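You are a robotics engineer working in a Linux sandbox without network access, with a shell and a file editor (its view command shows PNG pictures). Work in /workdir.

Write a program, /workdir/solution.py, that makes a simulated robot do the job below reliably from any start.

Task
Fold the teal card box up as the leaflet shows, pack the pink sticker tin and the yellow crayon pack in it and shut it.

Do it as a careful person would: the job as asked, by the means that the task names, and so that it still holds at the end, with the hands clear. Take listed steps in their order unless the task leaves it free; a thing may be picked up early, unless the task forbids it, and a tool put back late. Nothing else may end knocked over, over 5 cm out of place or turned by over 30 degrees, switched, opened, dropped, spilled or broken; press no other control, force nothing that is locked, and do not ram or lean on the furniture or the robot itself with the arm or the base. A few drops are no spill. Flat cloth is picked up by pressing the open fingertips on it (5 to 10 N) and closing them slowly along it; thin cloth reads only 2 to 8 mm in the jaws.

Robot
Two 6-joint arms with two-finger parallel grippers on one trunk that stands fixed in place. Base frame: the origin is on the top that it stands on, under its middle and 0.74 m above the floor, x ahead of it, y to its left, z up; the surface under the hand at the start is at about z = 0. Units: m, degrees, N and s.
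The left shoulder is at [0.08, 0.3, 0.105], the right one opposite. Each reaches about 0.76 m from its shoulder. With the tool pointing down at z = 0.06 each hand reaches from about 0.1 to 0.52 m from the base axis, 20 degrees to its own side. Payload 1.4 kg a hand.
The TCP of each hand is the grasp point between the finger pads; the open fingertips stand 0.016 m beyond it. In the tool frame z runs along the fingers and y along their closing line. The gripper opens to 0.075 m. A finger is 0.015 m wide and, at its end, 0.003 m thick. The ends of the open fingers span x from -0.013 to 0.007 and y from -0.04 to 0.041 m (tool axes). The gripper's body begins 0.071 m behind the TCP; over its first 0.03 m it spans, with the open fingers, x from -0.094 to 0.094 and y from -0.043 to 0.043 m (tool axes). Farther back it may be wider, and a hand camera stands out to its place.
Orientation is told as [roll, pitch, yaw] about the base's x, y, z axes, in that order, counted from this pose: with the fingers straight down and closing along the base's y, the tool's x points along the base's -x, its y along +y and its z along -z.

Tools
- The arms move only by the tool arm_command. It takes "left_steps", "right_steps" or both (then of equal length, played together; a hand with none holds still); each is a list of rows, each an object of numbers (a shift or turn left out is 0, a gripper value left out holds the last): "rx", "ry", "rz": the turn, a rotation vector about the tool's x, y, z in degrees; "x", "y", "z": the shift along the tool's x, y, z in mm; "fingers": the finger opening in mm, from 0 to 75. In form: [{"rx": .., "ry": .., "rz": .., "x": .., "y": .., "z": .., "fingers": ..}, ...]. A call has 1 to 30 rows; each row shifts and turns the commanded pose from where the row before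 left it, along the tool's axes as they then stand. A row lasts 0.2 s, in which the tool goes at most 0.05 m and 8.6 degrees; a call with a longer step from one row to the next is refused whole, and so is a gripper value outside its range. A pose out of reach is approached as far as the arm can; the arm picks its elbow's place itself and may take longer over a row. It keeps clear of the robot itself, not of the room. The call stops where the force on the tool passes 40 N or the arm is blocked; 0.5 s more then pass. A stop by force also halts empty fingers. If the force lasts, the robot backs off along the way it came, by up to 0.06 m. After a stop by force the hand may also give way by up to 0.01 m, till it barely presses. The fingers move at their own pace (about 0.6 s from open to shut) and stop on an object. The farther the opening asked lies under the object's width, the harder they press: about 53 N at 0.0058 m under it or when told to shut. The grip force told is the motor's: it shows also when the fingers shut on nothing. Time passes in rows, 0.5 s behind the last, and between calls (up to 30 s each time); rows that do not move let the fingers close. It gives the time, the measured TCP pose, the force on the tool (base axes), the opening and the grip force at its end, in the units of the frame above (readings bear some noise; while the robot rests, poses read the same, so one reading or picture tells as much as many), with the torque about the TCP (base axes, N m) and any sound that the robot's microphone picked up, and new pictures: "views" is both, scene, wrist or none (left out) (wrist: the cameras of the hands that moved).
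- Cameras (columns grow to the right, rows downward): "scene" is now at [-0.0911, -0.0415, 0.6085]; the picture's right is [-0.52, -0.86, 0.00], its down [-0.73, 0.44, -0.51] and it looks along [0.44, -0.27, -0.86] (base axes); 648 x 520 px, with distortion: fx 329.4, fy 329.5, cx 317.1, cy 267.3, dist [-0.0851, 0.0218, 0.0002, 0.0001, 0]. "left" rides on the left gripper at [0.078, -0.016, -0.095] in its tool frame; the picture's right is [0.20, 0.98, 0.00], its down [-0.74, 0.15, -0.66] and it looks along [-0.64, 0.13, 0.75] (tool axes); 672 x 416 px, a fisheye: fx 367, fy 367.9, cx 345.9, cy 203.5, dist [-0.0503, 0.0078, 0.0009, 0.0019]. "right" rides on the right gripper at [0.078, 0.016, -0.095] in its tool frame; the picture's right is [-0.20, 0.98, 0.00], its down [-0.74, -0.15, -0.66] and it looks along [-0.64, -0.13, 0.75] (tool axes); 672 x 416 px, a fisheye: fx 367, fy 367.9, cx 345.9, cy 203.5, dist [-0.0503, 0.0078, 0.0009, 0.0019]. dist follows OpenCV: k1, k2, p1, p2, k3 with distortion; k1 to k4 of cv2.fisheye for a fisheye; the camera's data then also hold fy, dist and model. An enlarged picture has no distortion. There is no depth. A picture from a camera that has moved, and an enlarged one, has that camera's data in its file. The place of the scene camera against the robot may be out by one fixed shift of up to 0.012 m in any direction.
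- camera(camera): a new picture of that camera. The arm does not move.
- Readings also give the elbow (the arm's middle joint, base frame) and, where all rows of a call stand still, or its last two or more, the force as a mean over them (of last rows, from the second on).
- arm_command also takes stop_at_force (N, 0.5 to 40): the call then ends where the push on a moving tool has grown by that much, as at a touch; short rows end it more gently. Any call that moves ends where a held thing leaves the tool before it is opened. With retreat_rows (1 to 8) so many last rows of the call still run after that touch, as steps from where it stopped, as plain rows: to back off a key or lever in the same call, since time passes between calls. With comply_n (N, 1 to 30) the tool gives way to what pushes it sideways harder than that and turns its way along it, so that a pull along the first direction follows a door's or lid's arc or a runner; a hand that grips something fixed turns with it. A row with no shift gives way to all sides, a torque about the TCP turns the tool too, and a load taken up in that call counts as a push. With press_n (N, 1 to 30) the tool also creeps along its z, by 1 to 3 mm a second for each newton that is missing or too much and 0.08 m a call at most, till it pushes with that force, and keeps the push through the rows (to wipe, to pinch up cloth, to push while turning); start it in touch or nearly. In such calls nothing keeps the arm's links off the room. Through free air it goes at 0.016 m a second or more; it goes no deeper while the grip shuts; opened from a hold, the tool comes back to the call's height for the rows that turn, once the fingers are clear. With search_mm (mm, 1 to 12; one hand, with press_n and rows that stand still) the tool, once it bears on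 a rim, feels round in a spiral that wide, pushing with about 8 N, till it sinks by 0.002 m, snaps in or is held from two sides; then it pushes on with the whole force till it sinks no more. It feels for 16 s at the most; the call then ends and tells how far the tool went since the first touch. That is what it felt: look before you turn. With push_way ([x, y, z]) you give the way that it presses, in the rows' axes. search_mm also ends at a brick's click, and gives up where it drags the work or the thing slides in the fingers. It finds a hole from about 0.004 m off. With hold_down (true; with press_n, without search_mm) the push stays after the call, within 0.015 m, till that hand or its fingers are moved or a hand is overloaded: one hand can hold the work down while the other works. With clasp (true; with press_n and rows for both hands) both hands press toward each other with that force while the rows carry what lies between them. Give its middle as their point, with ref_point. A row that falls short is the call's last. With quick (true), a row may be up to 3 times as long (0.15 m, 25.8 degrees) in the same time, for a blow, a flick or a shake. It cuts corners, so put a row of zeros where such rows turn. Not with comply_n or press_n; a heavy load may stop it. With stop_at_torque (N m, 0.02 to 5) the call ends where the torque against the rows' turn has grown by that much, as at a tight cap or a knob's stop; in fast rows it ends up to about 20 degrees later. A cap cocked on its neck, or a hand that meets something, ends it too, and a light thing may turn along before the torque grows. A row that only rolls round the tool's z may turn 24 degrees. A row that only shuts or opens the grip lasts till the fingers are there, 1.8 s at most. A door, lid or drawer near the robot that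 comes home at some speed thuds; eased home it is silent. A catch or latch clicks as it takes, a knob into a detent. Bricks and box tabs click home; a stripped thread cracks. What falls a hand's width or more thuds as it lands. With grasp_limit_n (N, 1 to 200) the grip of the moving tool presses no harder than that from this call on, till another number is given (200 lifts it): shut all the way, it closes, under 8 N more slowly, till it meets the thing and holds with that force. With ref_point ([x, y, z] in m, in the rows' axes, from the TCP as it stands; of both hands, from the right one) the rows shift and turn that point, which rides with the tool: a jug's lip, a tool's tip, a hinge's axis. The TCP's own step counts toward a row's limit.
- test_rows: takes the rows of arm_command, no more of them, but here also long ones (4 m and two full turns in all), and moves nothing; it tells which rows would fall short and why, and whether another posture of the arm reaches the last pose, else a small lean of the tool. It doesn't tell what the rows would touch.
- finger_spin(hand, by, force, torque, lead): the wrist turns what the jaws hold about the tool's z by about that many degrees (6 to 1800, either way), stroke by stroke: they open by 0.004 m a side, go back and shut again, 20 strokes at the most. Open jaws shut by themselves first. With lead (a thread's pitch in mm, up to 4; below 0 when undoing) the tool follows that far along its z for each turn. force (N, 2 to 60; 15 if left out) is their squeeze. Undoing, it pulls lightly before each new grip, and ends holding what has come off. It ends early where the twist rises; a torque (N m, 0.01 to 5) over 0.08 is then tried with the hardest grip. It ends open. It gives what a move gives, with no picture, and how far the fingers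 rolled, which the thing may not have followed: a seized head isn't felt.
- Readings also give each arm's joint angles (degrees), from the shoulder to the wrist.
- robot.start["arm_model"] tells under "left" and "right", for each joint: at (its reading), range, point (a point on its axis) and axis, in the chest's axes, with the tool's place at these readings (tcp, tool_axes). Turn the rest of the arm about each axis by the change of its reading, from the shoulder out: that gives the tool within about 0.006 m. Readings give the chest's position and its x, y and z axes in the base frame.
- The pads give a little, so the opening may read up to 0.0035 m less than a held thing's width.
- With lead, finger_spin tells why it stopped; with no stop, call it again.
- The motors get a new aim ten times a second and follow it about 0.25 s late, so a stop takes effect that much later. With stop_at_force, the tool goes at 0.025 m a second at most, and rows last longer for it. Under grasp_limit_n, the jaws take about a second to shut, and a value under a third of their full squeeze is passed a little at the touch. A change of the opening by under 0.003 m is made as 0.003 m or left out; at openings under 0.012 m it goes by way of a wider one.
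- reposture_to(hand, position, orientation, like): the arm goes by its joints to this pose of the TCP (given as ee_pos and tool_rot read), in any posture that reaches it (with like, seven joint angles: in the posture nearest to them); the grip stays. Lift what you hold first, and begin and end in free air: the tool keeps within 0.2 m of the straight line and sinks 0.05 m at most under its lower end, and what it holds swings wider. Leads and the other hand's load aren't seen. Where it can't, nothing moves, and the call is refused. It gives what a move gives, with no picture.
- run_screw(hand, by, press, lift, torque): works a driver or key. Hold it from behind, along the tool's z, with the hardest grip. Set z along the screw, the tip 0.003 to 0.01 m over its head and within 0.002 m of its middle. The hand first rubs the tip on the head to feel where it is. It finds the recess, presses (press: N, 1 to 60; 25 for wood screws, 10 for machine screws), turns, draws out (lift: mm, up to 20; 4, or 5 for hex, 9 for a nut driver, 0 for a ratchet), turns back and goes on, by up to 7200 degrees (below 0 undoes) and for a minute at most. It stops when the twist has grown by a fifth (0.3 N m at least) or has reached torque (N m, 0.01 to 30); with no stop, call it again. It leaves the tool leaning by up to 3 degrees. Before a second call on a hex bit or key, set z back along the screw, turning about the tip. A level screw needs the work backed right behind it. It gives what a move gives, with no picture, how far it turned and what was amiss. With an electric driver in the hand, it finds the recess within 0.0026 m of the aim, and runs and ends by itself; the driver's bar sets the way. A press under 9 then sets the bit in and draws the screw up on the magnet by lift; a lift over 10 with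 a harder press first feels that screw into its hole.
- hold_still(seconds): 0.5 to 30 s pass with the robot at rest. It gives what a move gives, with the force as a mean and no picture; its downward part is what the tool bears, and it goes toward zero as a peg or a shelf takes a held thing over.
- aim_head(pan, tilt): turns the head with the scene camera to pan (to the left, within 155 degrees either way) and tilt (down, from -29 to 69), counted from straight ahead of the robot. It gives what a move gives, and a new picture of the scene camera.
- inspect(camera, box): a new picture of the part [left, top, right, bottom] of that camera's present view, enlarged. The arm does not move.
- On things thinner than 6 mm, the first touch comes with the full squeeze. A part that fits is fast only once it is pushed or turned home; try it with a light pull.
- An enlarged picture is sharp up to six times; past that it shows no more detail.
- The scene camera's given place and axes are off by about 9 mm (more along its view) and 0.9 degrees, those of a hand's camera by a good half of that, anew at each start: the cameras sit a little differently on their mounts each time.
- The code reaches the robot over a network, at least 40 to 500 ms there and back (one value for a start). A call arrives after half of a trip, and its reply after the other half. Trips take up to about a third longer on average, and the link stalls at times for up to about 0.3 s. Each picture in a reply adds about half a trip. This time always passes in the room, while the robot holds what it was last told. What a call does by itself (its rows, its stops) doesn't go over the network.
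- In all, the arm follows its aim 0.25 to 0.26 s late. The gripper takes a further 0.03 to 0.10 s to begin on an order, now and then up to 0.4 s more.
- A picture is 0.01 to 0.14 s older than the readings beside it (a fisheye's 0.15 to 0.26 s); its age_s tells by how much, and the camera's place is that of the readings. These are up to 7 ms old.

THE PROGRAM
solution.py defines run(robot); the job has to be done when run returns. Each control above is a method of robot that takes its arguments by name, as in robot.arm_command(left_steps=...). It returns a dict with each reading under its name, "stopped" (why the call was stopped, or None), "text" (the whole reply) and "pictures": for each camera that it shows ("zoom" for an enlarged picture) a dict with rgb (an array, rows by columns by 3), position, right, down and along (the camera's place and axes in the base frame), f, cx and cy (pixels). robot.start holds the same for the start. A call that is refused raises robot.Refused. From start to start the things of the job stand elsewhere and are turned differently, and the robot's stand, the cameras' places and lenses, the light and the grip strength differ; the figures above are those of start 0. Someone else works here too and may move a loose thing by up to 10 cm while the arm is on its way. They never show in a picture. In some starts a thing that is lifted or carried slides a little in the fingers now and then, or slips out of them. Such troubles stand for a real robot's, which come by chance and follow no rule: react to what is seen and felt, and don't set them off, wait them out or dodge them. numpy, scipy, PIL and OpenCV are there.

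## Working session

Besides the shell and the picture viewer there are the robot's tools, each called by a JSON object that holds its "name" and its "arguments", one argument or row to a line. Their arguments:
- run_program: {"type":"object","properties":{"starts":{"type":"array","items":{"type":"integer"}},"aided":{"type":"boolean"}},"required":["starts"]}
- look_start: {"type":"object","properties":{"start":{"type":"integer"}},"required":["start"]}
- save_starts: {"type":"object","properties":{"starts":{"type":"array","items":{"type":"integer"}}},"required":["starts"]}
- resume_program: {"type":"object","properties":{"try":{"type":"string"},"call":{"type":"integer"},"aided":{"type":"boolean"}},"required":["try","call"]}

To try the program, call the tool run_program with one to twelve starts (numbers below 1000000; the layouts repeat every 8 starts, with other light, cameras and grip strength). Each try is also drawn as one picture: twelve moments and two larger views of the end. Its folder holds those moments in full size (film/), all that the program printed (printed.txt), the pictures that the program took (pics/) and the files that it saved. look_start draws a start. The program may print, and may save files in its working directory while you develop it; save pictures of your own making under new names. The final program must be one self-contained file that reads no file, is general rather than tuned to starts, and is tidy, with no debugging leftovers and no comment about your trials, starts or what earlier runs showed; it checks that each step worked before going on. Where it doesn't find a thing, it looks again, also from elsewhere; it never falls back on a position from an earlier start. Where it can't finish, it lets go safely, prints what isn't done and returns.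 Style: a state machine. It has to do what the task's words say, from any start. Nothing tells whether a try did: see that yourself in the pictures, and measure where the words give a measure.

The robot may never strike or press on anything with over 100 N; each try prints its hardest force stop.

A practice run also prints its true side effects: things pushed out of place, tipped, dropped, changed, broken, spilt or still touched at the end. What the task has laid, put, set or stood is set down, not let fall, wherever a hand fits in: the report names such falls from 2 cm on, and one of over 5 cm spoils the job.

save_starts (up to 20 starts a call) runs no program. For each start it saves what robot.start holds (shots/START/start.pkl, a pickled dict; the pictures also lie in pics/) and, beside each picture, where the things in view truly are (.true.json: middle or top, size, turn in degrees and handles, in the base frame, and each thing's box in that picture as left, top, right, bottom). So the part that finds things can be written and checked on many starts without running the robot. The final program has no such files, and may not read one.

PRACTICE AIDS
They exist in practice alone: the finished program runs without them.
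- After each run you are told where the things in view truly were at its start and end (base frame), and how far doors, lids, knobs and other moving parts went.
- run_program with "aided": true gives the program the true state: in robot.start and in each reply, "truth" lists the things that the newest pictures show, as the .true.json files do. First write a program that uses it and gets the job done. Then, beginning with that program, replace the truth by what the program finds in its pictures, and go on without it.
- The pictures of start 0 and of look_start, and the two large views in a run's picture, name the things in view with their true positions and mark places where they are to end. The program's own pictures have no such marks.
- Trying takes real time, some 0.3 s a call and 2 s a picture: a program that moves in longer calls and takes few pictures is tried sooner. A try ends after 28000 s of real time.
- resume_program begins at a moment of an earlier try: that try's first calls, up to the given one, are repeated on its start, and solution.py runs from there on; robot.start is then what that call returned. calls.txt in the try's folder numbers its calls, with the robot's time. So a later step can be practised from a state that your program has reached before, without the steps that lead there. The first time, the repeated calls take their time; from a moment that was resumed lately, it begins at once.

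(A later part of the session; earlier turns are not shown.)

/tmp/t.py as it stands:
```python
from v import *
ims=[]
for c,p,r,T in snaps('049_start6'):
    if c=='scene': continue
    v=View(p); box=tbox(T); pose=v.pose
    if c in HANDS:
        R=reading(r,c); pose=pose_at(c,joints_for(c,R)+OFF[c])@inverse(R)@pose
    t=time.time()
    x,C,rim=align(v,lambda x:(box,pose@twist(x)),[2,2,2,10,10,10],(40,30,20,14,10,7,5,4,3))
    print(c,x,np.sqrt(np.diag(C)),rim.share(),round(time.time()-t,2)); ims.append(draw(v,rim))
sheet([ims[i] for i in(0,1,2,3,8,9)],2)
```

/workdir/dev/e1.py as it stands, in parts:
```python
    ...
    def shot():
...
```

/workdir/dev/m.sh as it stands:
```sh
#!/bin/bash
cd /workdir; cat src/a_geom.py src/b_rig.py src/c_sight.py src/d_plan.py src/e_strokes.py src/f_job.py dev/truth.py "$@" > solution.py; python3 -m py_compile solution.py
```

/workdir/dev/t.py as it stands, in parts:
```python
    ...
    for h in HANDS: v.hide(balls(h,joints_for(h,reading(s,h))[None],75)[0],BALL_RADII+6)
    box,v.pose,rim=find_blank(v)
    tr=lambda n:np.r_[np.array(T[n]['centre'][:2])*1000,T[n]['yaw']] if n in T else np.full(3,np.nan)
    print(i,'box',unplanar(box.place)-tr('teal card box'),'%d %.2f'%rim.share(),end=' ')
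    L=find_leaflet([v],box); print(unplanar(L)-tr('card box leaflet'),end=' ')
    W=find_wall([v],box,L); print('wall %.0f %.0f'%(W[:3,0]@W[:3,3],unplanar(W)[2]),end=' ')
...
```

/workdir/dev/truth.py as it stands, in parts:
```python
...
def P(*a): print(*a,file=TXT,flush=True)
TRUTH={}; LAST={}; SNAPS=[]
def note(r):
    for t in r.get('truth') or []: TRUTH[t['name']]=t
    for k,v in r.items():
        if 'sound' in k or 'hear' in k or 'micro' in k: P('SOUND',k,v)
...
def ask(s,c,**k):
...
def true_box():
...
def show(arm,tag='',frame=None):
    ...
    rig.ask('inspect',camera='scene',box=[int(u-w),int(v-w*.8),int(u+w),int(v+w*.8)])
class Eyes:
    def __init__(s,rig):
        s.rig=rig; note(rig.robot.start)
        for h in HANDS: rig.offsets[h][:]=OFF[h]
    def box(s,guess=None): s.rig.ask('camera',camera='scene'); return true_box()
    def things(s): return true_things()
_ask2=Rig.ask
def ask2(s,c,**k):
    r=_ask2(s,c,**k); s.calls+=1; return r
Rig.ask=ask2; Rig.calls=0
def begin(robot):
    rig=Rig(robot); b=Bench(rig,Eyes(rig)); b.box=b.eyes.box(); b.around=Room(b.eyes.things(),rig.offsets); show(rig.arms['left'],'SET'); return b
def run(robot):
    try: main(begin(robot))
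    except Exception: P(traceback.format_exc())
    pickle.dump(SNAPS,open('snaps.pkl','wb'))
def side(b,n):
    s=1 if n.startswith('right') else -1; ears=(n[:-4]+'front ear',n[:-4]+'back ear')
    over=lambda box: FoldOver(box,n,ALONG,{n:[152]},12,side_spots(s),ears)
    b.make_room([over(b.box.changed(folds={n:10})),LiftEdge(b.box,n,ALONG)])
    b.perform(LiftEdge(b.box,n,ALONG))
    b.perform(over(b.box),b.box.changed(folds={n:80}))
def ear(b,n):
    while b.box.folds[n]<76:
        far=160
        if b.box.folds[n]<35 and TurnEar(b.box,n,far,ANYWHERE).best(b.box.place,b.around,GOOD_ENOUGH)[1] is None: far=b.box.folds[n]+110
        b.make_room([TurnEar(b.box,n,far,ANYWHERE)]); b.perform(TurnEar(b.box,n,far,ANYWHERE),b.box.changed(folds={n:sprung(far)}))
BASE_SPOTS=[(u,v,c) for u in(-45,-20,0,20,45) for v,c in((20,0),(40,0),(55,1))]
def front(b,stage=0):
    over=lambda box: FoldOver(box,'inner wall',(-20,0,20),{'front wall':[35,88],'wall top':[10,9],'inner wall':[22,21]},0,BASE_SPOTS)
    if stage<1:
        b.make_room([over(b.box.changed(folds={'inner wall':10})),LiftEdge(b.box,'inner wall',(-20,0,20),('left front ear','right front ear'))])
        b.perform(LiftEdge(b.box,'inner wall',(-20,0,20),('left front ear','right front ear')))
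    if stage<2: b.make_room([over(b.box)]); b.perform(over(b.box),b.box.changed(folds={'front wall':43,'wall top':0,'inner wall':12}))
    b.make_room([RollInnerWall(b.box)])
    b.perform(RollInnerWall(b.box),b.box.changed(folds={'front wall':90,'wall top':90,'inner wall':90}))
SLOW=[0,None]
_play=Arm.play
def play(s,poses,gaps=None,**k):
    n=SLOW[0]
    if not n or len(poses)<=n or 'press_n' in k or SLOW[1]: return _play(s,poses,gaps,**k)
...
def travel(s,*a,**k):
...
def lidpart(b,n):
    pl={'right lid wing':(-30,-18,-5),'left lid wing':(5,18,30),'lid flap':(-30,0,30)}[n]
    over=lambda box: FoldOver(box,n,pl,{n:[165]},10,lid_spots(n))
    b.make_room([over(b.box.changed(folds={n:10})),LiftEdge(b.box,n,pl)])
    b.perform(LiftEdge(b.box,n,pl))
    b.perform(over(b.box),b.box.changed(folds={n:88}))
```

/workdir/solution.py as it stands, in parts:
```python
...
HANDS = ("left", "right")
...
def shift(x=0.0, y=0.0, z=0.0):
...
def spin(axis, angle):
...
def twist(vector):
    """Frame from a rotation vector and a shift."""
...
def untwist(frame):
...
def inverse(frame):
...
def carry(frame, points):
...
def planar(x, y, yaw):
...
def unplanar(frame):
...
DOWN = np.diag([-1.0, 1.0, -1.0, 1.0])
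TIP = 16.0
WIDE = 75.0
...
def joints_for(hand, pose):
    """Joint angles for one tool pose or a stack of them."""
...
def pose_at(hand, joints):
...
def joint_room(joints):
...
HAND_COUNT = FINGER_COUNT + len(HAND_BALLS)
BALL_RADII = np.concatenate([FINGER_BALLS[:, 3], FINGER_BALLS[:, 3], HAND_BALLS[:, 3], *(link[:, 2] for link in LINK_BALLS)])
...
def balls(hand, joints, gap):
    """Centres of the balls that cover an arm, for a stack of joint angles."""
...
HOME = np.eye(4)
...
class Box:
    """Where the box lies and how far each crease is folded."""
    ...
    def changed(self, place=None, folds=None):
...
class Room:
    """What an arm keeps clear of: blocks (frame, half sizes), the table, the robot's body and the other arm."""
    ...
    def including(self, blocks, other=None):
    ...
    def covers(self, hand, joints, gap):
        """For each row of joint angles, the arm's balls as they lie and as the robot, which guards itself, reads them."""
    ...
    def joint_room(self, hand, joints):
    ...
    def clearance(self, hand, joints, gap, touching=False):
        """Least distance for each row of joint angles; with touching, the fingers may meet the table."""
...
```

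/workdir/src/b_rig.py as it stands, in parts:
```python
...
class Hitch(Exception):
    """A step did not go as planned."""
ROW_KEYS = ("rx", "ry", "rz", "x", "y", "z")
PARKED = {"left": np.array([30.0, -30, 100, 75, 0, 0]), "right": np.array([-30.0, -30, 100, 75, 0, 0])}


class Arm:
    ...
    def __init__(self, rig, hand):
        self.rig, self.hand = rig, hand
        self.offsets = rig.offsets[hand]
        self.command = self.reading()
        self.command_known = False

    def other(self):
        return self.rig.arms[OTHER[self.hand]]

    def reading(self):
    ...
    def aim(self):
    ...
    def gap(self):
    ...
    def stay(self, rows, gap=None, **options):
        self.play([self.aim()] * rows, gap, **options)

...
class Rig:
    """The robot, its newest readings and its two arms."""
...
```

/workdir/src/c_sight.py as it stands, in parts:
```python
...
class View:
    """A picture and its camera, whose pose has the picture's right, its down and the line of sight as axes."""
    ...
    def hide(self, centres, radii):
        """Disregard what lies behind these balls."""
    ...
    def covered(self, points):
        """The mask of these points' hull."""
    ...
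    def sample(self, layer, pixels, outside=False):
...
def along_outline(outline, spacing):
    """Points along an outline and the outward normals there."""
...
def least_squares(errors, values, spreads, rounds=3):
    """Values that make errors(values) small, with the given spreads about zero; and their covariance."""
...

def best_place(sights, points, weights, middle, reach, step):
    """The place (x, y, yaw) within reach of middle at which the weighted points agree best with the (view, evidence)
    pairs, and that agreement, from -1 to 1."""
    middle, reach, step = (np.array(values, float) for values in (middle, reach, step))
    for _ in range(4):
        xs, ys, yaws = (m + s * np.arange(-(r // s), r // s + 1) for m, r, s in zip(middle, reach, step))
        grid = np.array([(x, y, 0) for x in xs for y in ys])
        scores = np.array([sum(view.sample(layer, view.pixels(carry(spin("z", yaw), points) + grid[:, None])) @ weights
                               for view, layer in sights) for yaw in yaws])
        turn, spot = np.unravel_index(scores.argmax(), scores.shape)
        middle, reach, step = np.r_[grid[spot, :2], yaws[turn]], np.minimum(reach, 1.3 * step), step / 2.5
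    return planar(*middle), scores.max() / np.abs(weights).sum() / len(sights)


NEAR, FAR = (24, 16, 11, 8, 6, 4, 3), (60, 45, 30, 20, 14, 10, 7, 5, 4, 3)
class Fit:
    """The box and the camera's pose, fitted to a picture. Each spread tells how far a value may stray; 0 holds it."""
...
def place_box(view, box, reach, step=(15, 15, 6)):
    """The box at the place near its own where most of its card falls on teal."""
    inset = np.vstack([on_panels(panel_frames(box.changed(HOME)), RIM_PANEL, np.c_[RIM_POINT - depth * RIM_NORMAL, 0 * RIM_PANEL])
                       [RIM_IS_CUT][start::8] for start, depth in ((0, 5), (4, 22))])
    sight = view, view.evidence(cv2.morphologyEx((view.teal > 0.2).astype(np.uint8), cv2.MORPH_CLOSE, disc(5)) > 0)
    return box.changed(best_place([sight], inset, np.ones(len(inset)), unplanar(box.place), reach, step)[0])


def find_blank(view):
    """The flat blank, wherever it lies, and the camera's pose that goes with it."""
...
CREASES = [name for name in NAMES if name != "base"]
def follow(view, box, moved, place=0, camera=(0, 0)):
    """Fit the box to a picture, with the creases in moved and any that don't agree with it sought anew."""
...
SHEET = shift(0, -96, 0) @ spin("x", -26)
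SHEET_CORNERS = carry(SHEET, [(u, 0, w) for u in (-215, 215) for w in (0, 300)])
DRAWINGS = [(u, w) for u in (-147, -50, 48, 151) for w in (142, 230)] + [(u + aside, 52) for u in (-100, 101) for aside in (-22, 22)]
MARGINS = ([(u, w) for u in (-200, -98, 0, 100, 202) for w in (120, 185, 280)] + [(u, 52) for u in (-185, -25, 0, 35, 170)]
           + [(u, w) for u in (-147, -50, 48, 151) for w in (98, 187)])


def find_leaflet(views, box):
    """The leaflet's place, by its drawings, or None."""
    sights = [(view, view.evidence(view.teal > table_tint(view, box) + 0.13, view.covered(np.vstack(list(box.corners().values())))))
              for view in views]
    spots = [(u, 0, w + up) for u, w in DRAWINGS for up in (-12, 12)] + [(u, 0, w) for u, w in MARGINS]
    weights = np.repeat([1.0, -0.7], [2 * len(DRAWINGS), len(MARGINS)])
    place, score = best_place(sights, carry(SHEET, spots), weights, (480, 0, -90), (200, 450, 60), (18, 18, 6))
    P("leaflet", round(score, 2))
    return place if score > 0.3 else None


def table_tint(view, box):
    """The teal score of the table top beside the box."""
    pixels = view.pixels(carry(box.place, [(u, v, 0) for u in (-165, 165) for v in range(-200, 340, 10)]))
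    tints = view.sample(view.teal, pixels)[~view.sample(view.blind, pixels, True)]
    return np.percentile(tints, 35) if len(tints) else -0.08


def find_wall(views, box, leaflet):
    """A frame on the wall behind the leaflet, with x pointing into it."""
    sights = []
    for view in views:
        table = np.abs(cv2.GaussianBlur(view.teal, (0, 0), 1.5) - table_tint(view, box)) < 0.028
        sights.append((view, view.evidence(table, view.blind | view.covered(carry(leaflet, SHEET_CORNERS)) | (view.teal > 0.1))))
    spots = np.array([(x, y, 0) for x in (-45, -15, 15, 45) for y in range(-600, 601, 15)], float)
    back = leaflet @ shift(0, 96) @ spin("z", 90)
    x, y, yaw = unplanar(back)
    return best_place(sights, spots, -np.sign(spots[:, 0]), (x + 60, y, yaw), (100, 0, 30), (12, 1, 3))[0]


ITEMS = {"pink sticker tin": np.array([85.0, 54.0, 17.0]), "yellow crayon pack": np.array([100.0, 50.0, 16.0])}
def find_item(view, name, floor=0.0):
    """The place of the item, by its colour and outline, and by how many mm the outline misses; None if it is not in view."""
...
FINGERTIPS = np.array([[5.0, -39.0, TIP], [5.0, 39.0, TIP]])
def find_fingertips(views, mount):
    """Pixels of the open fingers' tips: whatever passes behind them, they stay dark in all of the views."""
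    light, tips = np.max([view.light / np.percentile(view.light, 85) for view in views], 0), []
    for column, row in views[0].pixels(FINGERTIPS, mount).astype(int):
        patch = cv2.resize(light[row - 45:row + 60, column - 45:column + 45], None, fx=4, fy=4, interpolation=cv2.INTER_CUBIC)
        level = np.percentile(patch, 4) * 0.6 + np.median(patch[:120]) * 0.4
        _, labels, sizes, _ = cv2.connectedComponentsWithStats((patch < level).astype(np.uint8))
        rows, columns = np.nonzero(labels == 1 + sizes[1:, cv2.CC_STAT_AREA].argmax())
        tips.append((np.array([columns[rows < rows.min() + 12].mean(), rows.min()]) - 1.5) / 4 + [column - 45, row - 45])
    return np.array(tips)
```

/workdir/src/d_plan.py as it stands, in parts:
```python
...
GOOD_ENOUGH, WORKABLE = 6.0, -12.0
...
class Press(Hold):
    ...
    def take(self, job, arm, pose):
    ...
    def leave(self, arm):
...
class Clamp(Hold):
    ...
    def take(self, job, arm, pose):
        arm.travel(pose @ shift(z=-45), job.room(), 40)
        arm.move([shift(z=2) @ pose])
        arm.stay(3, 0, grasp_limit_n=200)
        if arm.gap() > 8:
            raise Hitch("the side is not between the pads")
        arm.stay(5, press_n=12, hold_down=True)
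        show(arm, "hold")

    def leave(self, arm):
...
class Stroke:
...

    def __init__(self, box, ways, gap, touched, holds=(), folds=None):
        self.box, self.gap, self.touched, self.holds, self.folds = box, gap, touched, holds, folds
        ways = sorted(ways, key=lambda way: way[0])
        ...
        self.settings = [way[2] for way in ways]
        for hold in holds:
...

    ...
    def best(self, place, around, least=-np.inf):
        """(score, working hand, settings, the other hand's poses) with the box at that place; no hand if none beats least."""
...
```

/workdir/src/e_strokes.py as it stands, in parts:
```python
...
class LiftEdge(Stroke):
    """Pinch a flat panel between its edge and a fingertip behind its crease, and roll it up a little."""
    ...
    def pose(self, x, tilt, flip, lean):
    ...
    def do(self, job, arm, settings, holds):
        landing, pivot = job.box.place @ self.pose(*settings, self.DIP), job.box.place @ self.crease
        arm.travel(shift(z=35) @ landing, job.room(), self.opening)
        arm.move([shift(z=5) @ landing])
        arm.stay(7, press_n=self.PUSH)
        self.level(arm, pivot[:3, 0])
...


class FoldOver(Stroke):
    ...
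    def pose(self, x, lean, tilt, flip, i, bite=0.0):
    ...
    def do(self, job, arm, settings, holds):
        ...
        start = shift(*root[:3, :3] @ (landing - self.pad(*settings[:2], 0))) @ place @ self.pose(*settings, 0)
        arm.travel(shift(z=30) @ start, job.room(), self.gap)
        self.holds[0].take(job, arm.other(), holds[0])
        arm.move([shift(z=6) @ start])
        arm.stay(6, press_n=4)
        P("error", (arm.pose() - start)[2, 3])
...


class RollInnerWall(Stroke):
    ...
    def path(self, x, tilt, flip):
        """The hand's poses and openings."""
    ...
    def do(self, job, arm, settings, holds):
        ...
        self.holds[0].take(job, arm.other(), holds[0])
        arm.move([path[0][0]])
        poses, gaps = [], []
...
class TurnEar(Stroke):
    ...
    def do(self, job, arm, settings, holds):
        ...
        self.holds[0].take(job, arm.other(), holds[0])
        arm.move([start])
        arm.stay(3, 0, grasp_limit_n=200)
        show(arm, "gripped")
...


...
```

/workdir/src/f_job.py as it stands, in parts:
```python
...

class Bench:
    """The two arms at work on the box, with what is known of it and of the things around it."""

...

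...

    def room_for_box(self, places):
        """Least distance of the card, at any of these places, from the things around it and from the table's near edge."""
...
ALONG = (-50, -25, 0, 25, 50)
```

View /tmp/m0.png

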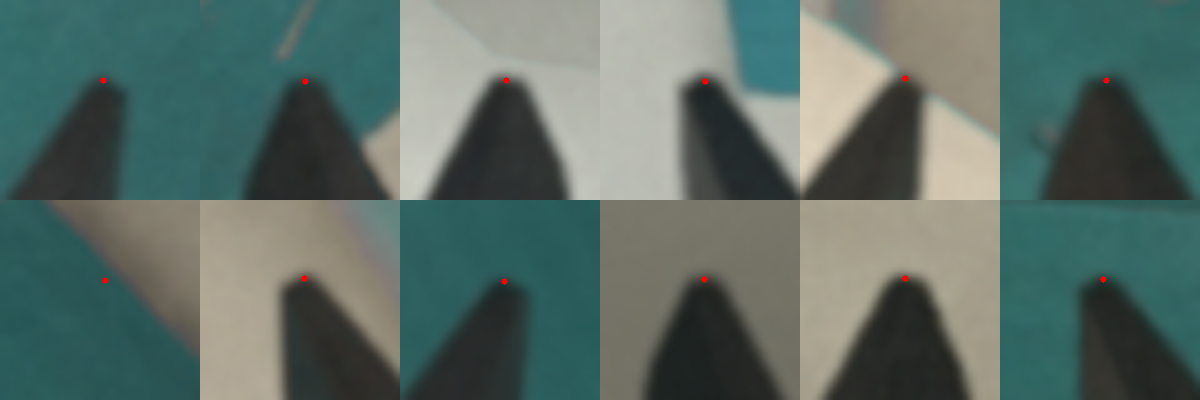

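```bash
cd /workdir && python3 - <<'E'
s=open('src/c_sight.py').read()
s=s.replace("np.max([view.light / np.percentile(view.light, 85) for view in views], 0), []","np.max([view.colours[..., 1] / np.percentile(view.light, 85) for view in views], 0), []")
s=s.replace("level = np.percentile(patch, 4) * 0.6 + np.median(patch[:120]) * 0.4","level = np.percentile(patch[-80:], 12) * 0.5 + np.percentile(patch[:80], 3) * 0.5")
a=s.index('def find_leaflet'); b=s.index('def table_tint')
s=s[:a]+'''LOW_DRAWINGS = ([(-151, 59), (-111, 91), (-48, 67), (-49, 45), (-86, 17), (-150, 43)], [(64, 16), (138, 16), (138, 84), (64, 84)])


def find_leaflet(view, box):
    """The leaflet's place, by its drawings, or None."""
    sights = [(view, view.evidence(view.teal > table_tint(view, box) + 0.13, view.covered(np.vstack(list(box.corners().values())))))]
    spots = [(u, w + up) for u, w in DRAWINGS for up in (-12, 12)] + MARGINS
    weights = np.repeat([1.0, -0.7], [2 * len(DRAWINGS), len(MARGINS)])
    place, score = best_place(sights, carry(SHEET, np.insert(spots, 1, 0, 1)), weights, (480, 0, -90), (200, 450, 60), (18, 18, 6))
    if score < 0.4:
        return None
    rim, outward = map(np.vstack, zip(*(along_outline(np.array(drawing, float), 8) for drawing in LOW_DRAWINGS)))
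    spots, weights = np.vstack([spots, rim - 3 * outward, rim + 3 * outward]), np.r_[weights, np.repeat([0.5, -0.5], len(rim))]
    return best_place(sights, carry(SHEET, np.insert(spots, 1, 0, 1)), weights, unplanar(place), (18, 18, 6), (3, 3, 1))[0]


'''+s[b:]
s=s.replace('''for w in (98, 187)])


LOW''','''for w in (98, 187)])
LOW''')
s=s.replace('''def find_wall(views, box, leaflet):''','''def find_wall(view, box, leaflet):''').replace('''    sights = []
    for view in views:
        table = np.abs(cv2.GaussianBlur(view.teal, (0, 0), 1.5) - table_tint(view, box)) < 0.028
        sights.append((view, view.evidence(table, view.blind | view.covered(carry(leaflet, SHEET_CORNERS)) | (view.teal > 0.1))))
''','''    table = np.abs(cv2.GaussianBlur(view.teal, (0, 0), 1.5) - table_tint(view, box)) < 0.028
    evidence = view.evidence(table, view.blind | view.covered(carry(leaflet, SHEET_CORNERS)) | (view.teal > 0.1))
''')
s=s.replace("return best_place(sights, spots, -np.sign","return best_place(view, evidence, spots, -np.sign")
s=s.replace('''def best_place(sights, points, weights, middle, reach, step):
    """The place (x, y, yaw) within reach of middle at which the weighted points agree best with the (view, evidence)
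    pairs, and that agreement, from -1 to 1."""''','''def best_place(view, evidence, points, weights, middle, reach, step):
    """The place within reach of middle (x, y, yaw) at which the weighted points agree best with the evidence,
    and that agreement, from -1 to 1."""''')
s=s.replace('''np.array([sum(view.sample(layer, view.pixels(carry(spin("z", yaw), points) + grid[:, None])) @ weights
                               for view, layer in sights) for yaw in yaws])''','''np.array([view.sample(evidence, view.pixels(carry(spin("z", yaw), points) + grid[:, None])) @ weights for yaw in yaws])''').replace(" / len(sights)","")
s=s.replace("sight = view, view.evidence(cv2","evidence = view.evidence(cv2").replace("best_place([sight], inset","best_place(view, evidence, inset")
s=s.replace("sights = [(view, view.evidence(view.teal > table_tint(view, box) + 0.13, view.covered(np.vstack(list(box.corners().values())))))]","evidence = view.evidence(view.teal > table_tint(view, box) + 0.13, view.covered(np.vstack(list(box.corners().values()))))").replace("best_place(sights,","best_place(view, evidence,")
s+='''

class Eyes:
    """The three cameras, and what has been found out about their mounts and about the arms' readings."""

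    def __init__(self, rig):
        self.rig, self.whole, self.head_error = rig, None, HOME
        self.mounts, self.offsets = {}, {hand: np.zeros(6) for hand in HANDS}

    def hide_arms(self, view, own=None):
        for arm in self.rig.arms.values():
            first = HAND_COUNT if arm is own else 0
            view.hide(balls(arm.hand, arm.joints()[None], arm.gap())[0, first:], BALL_RADII[first:] + 3)
        return view

    def from_head(self, picture):
        view = View(picture)
        view.pose = view.pose @ self.head_error
        return self.hide_arms(view)

    def scene(self, pan=None, tilt=62):
        """The head's whole view; with a pan, after turning it."""
        reply = self.rig.ask("camera", camera="scene") if pan is None else self.rig.ask("aim_head", pan=pan, tilt=tilt)
        self.whole = self.from_head(reply["pictures"]["scene"])
        return self.whole

    def close_up(self, points):
        """The head's view of these points, enlarged."""
        pixels = self.whole.pixels(points)
        low, high = np.clip(pixels.min(0) - 16, 0, self.whole.size - 60), np.clip(pixels.max(0) + 16, 60, self.whole.size)
        return self.from_head(self.rig.ask("inspect", camera="scene", box=[int(v) for v in (*low, *high)])["pictures"]["zoom"])

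    def wrist(self, arm):
        """The hand's view, once it has come to rest."""
        view = View(arm.stay(2, views="wrist")["pictures"][arm.hand])
        view.pose = arm.pose() @ self.mounts.setdefault(arm.hand, inverse(arm.reading()) @ view.pose)
        return self.hide_arms(view, arm)

    def set_mount(self, hand, views):
        """Find the hand's camera against its own open fingertips."""
        mount, tips = self.mounts[hand], find_fingertips(views, self.mounts[hand])

        def errors(values):
            return 2 * (views[0].pixels(FINGERTIPS, mount @ twist(values)) - tips).ravel()

        values = least_squares(errors, np.zeros(6), [0.4, 0.4, 0.4, 6, 6, 6], 8)[0]
        P("mount", hand, values, errors(values))
        if np.abs(errors(values)).max() > 4 or np.abs(values).max() > 18:
            raise Hitch("the fingertips are not seen")
        self.mounts[hand] = mount @ twist(values)

    def solve(self, shots):
        """Find the joints' offsets from (hand, read joints, camera pose by the head's reckoning); gives the frame that
        puts that reckoning right."""
        def errors(values):
            offsets = dict(zip(HANDS, values[3:].reshape(2, 6)))
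            return np.concatenate([untwist(inverse(pose_at(hand, joints + offsets[hand])) @ planar(*values[:3]) @ pose
                                           @ inverse(self.mounts[hand])) / [0.6, 0.6, 0.6, 2, 2, 2] for hand, joints, pose in shots])

        values = np.zeros(15)
        for softness in 12, 4, 1:
            values = least_squares(lambda trial: errors(trial) / softness, values, [15, 15, 1.5] + [2.0] * 12)[0]
        self.offsets = dict(zip(HANDS, values[3:].reshape(2, 6)))
        self.forget()
        P("solve", values, "rms", np.sqrt((errors(values).reshape(-1, 6) ** 2).mean(0)) * [0.6, 0.6, 0.6, 2, 2, 2])
        return planar(*values[:3])

    def forget(self):
        """Go back to the offsets that hold best everywhere."""
        for hand in HANDS:
            self.rig.offsets[hand][:] = self.offsets[hand]

    def register(self, arm, box):
        """Set the arm's offsets to those that hold just here, by how its camera sees the box."""
        fit = Fit(self.wrist(arm), box, camera=(0.8, 6), folds=dict.fromkeys(CREASES, 1.0), reaches=FAR[1:])
        true = fit.pose @ inverse(self.mounts[arm.hand])
        error = true[:3, 3] - arm.pose()[:3, 3]
        P("register", arm.hand, fit.count, round(fit.share, 2), error)
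        if fit.count < 30 or fit.share < 0.65 or np.linalg.norm(error) > 22:
            raise Hitch("the box is not where it was seen")
        arm.offsets += joints_for(arm.hand, true) - arm.joints()
'''
open('src/c_sight.py','w').write(s)

s=open('src/b_rig.py').read()
s=s.replace('''PARKED = {"left": np.array([30.0, -30, 100, 75, 0, 0]), "right": np.array([-30.0, -30, 100, 75, 0, 0])}
''','')
s=s.replace('''                self.command_known = False

    def move''','''                self.command_known = False
        return self.rig.reply

    def move''').replace("        self.play([self.aim()] * rows, gap, **options)","        return self.play([self.aim()] * rows, gap, **options)")
open('src/b_rig.py','w').write(s)

s=open('src/e_strokes.py').read()
s=s.replace('''job.room(), self.opening)
''','''job.room(), self.opening)
        job.register(arm)
''')
s=s.replace('''        self.holds[0].take(job, arm.other(), holds[0])
''','''        self.holds[0].take(job, arm.other(), holds[0])
        job.register(arm)
''')
s=s.replace('''        arm.move([shift(z=6) @ start])''','''        arm.move([shift(z=20) @ start, shift(z=6) @ start])''')
s=s.replace('''        arm.move([shift(z=5) @ landing])''','''        arm.move([shift(z=20) @ landing, shift(z=5) @ landing])''')
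s=s.replace('''        arm.move([path[0][0]])''','''        arm.move([shift(z=30) @ path[0][0], path[0][0]])''')
s=s.replace('''        arm.move([start])
        arm.stay(3, 0, grasp_limit_n=200)''','''        arm.move([start @ shift(z=-35), start])
        arm.stay(3, 0, grasp_limit_n=200)''')
s=s.replace('''job.room(), self.gap)
        arm.move([start])''','''job.room(), self.gap)
        job.register(arm)
        arm.move([start @ shift(z=-40), start])''')
open('src/e_strokes.py','w').write(s)
s=open('src/d_plan.py').read()
s=s.replace('''job.room(), 40)
        arm.move([shift(z=2) @ pose])''','''job.room(), 40)
        job.register(arm)
        arm.move([pose @ shift(z=-40), shift(z=2) @ pose])''')
s=s.replace('''    def __init__(self, box, ways, gap, touched, holds=(), folds=None):''','''    def __init__(self, box, ways, gap, touched, holds=(), folds=None):''')
open('src/d_plan.py','w').write(s)

s=open('src/f_job.py').read()
a=s.index('class Bench'); b=s.index('    def room_for_box')
s=s[:a]+'''FOLDED_ARM = np.array([0.0, -10, 95, 80, 0, 0])


class Bench:
    """The two arms at work on the box, with what is known of it and of the things around it."""

    def __init__(self, rig):
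        self.rig, self.eyes = rig, Eyes(rig)
        self.box, self.leaflet, self.wall, self.items, self.parked = None, None, None, {}, {}

    @property
    def around(self):
        blocks = [(self.leaflet @ SHEET @ shift(0, 40, 150), np.array([213.0, 43, 152])),
                  (self.leaflet @ shift(0, 50, 125), np.array([213.0, 50, 125])),
                  (self.wall @ shift(95), np.array([100.0, 2000, 2000]))]
        return Room(blocks + [(place @ shift(z=ITEMS[name][2] / 2), ITEMS[name] / 2) for name, place in self.items.items()],
                    self.rig.offsets)

    def room(self):
        return self.around.including(self.box.blocks())

    def survey(self):
        """Find the blank, the leaflet and the wall before an arm moves."""
        for pan in None, 0, -35, 30:
            view = self.eyes.scene(pan)
            fit = find_blank(view)
            view.pose = fit.pose
            self.box, self.leaflet = fit.box, find_leaflet(view, fit.box)
            if fit.share > 0.75 and self.leaflet is not None:
                self.wall = find_wall(view, self.box, self.leaflet)
                return
        raise Hitch("the blank and its leaflet are not both in view")

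    def choose_parking(self):
        """Each arm waits folded and turned as far out of the head's view as there is room."""
        for (hand, arm), sign in zip(self.rig.arms.items(), (1, -1)):
            turns = np.arange(-30, 96, 5)
            options = FOLDED_ARM + np.outer(sign * turns, np.eye(6)[0])
            clear = np.minimum(self.around.clearance(hand, options, WIDE), 45)
            self.parked[hand] = options[(np.minimum.accumulate(clear + 45 * (turns < 0)) + 0.02 * turns - 45 * (turns < 0) + clear).argmax()]
            P("parking", hand, self.parked[hand], clear)

    def park(self, *arms):
        self.eyes.forget()
        for arm in arms or self.rig.arms.values():
            arm.travel(self.parked[arm.hand], self.room())

    def lookouts(self, arm, spots, count, room_needed):
        """Joint angles, unlike each other, from which the hand's camera looks at one of these spots of the box."""
        poses = np.array([self.box.place @ shift(*spot) @ spin("z", turn) @ spin("x", lean) @ spin("y", tilt) @ shift(-100, 0, 125) @ DOWN
                          for spot in spots for turn in range(0, 360, 20) for lean in (-18, 0, 18) for tilt in (-10, 12, 30)])
        joints, other = joints_for(arm.hand, poses), arm.other()
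        room = self.room().including([], self.around.covers(other.hand, other.joints(), other.gap())[0])
        joints = joints[room.joint_room(arm.hand, joints) > 5]
        clear = room.clearance(arm.hand, joints, WIDE) if len(joints) else np.zeros(0)
        joints, chosen = joints[clear > room_needed], []
        while len(chosen) < min(count, len(joints)):
            away = [np.linalg.norm((joints - taken) * [1, 1, 1, 1, 1, 0.4], axis=-1) for taken in chosen]
            chosen.append(joints[np.min(away, 0).argmax() if away else np.linalg.norm(joints - np.median(joints, 0), axis=-1).argmin()])
        return chosen

    def calibrate(self):
        """Show the flat blank to all three cameras, and so find their mounts' errors and those of the arms' readings."""
        self.park()
        self.eyes.scene(0)
        rough, view = self.box.place, self.eyes.close_up(self.corners())
        fit, shots = Fit(view, place_box(view, self.box, (120, 120, 30)), 30, (1.0, 12)), []
        if fit.share < 0.75:
            raise Hitch("the blank is not where it was seen")
        self.box, head_pose, put_right = fit.box, fit.pose, HOME
        for hand, arm in self.rig.arms.items():
            views = []
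            for joints in self.lookouts(arm, [(0, v, 0) for v in (-60, 50, 160)], 5, 40):
                arm.travel(joints, self.room(), WIDE)
                views.append(self.eyes.wrist(arm))
                fit = max((Fit(views[-1], self.box.changed(shift(dx, dy) @ put_right @ self.box.place), camera=(2.5, 20), reaches=FAR)
                           for dx in (-25, 0, 25) for dy in (-25, 0, 25)), key=Fit.merit)
                P("shot", hand, joints, fit.count, round(fit.share, 2))
                if fit.count > 60 and fit.share > 0.75:
                    shots.append((hand, arm.joints() - arm.offsets, self.box.place @ inverse(fit.box.place) @ fit.pose))
                    put_right = self.eyes.solve(shots)
            if sum(shot[0] == hand for shot in shots) < 3:
                raise Hitch(f"the {hand} hand's camera does not see the blank")
            self.eyes.set_mount(hand, views)
            self.park(arm)
        put_right = self.eyes.solve(shots)
        self.eyes.head_error = self.eyes.head_error @ inverse(view.pose) @ put_right @ head_pose
        self.box = self.box.changed(put_right @ self.box.place)
        self.leaflet, self.wall = (self.box.place @ inverse(rough) @ place for place in (self.leaflet, self.wall))
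        leaflet = find_leaflet(self.eyes.scene(), self.box)
        self.leaflet = self.leaflet if leaflet is None else leaflet

    def corners(self, box=None):
        return np.vstack(list((box or self.box).corners().values()))

    def register(self, arm):
        self.eyes.register(arm, self.box)

    def look(self, moved=()):
        """Find the box's place and folds anew; moved: the creases that may be far from where they are thought to be."""
        self.park()
        view = self.eyes.close_up(self.corners())
        fit = follow(view, self.box, moved, 15)
        if fit.share < 0.75:
            view = self.eyes.scene()
            view = self.eyes.close_up(self.corners(box := place_box(view, self.box, (135, 135, 48))))
            fit = follow(view, box, moved, 15)
        P("look", fit.count, round(fit.share, 2), {name: round(fit.doubts[name], 1) for name in moved})
        self.box = fit.box
        compare(self.box)

    def perform(self, stroke, after=None):
        """Do a stroke where the box lies, then look at the result; after: the box as it is expected then."""
        score, hand, settings, holds = stroke.best(self.box.place, self.around, WORKABLE)
        P("--", type(stroke).__name__, round(score, 1), hand, settings if np.ndim(settings) < 2 else "", [carry(inverse(self.box.place) @ hold, [0, 0, TIP]) for hold in holds or ()], "call", self.rig.calls)
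        if hand is None:
            raise Hitch("no hand can reach")
        arm = self.rig.arms[hand]
        stroke.do(self, arm, settings, holds)
        if holds:
            stroke.holds[-1].leave(arm.other())
        moved = [name for name in CREASES if after and after.folds[name] != self.box.folds[name]]
        self.box = after or self.box
        self.park(*([arm.other(), arm] if holds else [arm]))
        self.look(moved)
        show(arm, "SET")

'''+s[b:]
open('src/f_job.py','w').write(s)

s=open('dev/truth.py').read()
a=s.index('class Eyes'); b=s.index('_ask2=Rig.ask')
s=s[:a]+'''def compare(box):
    if 'teal card box' not in TRUTH: return
    t=true_box(); P('   seen-true',unplanar(box.place)-unplanar(t.place),' '.join('%s%+.0f'%(''.join(w[0] for w in n.split()),box.folds[n]-t.folds[n]) for n in CREASES if 'teal card box '+n in FRESH and abs(box.folds[n]-t.folds[n])>1.5))
'''+s[b:]
s=s.replace("def note(r):\n","FRESH=set()\ndef note(r):\n    if r.get('pictures'): FRESH.clear(); FRESH.update(t['name'] for t in r.get('truth') or [])\n")
a=s.index('def begin'); b=s.index('def run(robot)')
s=s[:a]+'''STATE=None
def state(b,tag=''):
    d=dict(head=b.eyes.head_error,mounts=b.eyes.mounts,offsets=b.eyes.offsets,box=(b.box.place,b.box.folds),leaflet=b.leaflet,wall=b.wall,items=b.items,parked=b.parked,extra=getattr(b,'extra',None))
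    pickle.dump(d,open('state_%d.pkl'%b.rig.calls,'wb')); P('STATE',b.rig.calls,tag)
_look=Bench.look
def look(b,*a,**k): _look(b,*a,**k); state(b)
Bench.look=look
def begin(robot):
    rig=Rig(robot); b=Bench(rig); note(robot.start)
    if STATE:
        import base64; d=pickle.loads(base64.b64decode(STATE)); e=b.eyes; e.head_error,e.mounts,e.offsets=d['head'],d['mounts'],d['offsets']; e.forget()
        b.box=Box(*d['box']); b.leaflet,b.wall,b.items,b.parked=d['leaflet'],d['wall'],d['items'],d['parked']; e.scene()
    else:
        b.survey(); compare(b.box); b.choose_parking(); b.calibrate(); compare(b.box)
        t=TRUTH.get('card box leaflet'); P('leaflet',unplanar(b.leaflet),t and (t['centre'],t['yaw']),'wall',unplanar(b.wall))
        for n in ITEMS:
            r=find_item(b.eyes.whole,n); t=TRUTH.get(n); P(n,r and (unplanar(r[0]),r[1]),t and (t['centre'],t['yaw']))
            if r: b.items[n]=r[0]
        state(b)
    return b
'''+s[b:]
s=s.replace("b.perform(LiftEdge(b.box,n,ALONG))","b.perform(LiftEdge(b.box,n,ALONG),b.box.changed(folds={n:12}))").replace("b.perform(LiftEdge(b.box,n,pl))","b.perform(LiftEdge(b.box,n,pl),b.box.changed(folds={n:12}))").replace("('left front ear','right front ear')))\n    if stage<2","('left front ear','right front ear')),b.box.changed(folds={'inner wall':12}))\n    if stage<2")
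open('dev/truth.py','w').write(s)
open('dev/st.sh','w').write('''#!/bin/bash
# st.sh RUN N : embed that run's state_N.pkl
cd /workdir; echo "STATE='$(base64 -w0 runs/$1/state_$2.pkl)'" >> solution.py
''')
E
chmod +x dev/st.sh
cat > /tmp/x.py <<'E'
def main(b):
    side(b,'right side')
E
dev/m.sh /tmp/x.py; cd dev; python3 t7.py | cut -c1-100 | tail -8; sed -i 's/box,v.pose,rim=find_blank(v)/F=find_blank(v); box,v.pose,rim=F.box,F.pose,F.rim/; s/(\[v\],box/(v,box/g' t.py; python3 t.py | cut -c1-90
```

```text
048_start2 left [246.59 136.12 449.86 171.62] [-0.02  0.01 -0.07 -0.65  2.44 -0.79]
048_start2 right [252.73 172.38 459.35 137.88] [-0.03 -0.02 -0.14 -3.63  0.94  1.11]
048_start2 right [252.79 171.88 459.44 138.62] [-0.06  0.02 -0.41 -3.67  0.86  0.97]
048_start3 left [237.39 147.62 430.34 181.38] [ 0.06  0.1  -0.35  4.45 -0.78 -9.36]
048_start3 left [237.35 147.88 430.47 182.12] [ 0.07  0.11 -0.46  4.42 -0.97 -9.19]
048_start3 right [254.76 179.12 461.2  145.38] [-0.01 -0.03 -0.19 -4.77 -1.08  1.54]
048_start3 right [254.7  179.62 461.12 145.12] [ 0.01 -0.05 -0.03 -4.74 -1.1   1.61]
[ 0.02  0.   -0.07 -1.37 -0.2   4.19] [-0.01  0.01 -0.06  0.03  1.11  0.63] [0.03 0.04 0.18 4.44 3.1
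0 box [  6.3 -12.3   0.1] 307 0.97 [nan nan nan] wall 682 -0 4.0 [  7.7 -23.   -4.4] 17.0 
1 box [ -5.4 -11.   -0.3] 335 0.98 [ -2.9 -13.1   0.2] wall 680 -0 2.4 [ -6.5 -14.5  -0.8]
2 box [-19.   10.6   0.6] 321 0.94 [-18.8  14.8   1.3] wall 673 -2 1.5 [-15.7   3.6   0.9]
3 box [-0.1  4.7 -1.5] 278 0.89 [ 4.1 -0.6 -0.6] wall 675 -2 3.2 [-5.4 -0.1 -1.9] 1.1 [-6.
4 box [9.  9.3 0.5] 326 0.95 [15.8 13.9  0.5] wall 703 1 2.4 [13.6  2.3  1.1] 1.3 [16.4  4
5 box [  5.7 -12.4  -0.6] 342 0.95 [  6.8 -13.6  -0.6] wall 683 0 10.0 [  2.2 -21.4  -0.7]
6 box [-17.8   4.8  -0. ] 364 0.95 [-16.8   7.6   0.2] wall 658 0 22.0 [-10.2  22.9 -86.2]
7 box [ 3.6 -0.8  1.1] 338 0.93 [0.7 4.6 1. ] wall 470 46 12.3 [ 17.  -14.4  -1.1] 2.4 [13
8 box [-10.8   6.9  -0.3] 305 0.95 [nan nan nan] wall 671 -1 4.5 [-13.4  -1.4  -6.3] 24.1 
9 box [-8.7 -7.3  1.3] 331 0.98 [-9.1 -0.6  1.8] wall 672 3 1.8 [ -3.1 -16.    1. ] 1.0 [-
10 box [-3.6 -8.9 -0.6] 321 0.95 [ -0.9 -10.7   0.1] wall 677 -3 1.7 [ -5.3 -12.4  -0.8] 1
11 box [-3.7 10.  -0. ] 266 0.92 [-1.7 10.2 -0.2] wall 671 -0 2.3 [-1.6  1.9 -0.5] 1.2 [-1
12 box [-19.    4.7  -0. ] 330 0.94 [-18.3   6.1  -0.1] wall 654 0 2.2 [-15.8  -0.2   0.4]
13 box [-5.2 -9.4 -1. ] 343 0.95 [ -6.  -12.4  -1.1] wall 669 -1 3.7 [ -8.  -14.9  -0.7] 3
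14 box [-6.9  4.8 -0.3] 367 0.95 [-6.   5.7  0.2] wall 665 1 23.8 [  0.7  27.1 -89.8] 1.6 
15 box [ 3.8 -8.4  0.3] 339 0.92 [ 5.3 -5.9 -0.4] wall 464 46 9.7 [  9.9 -19.4  -7.4] 2.3 
```

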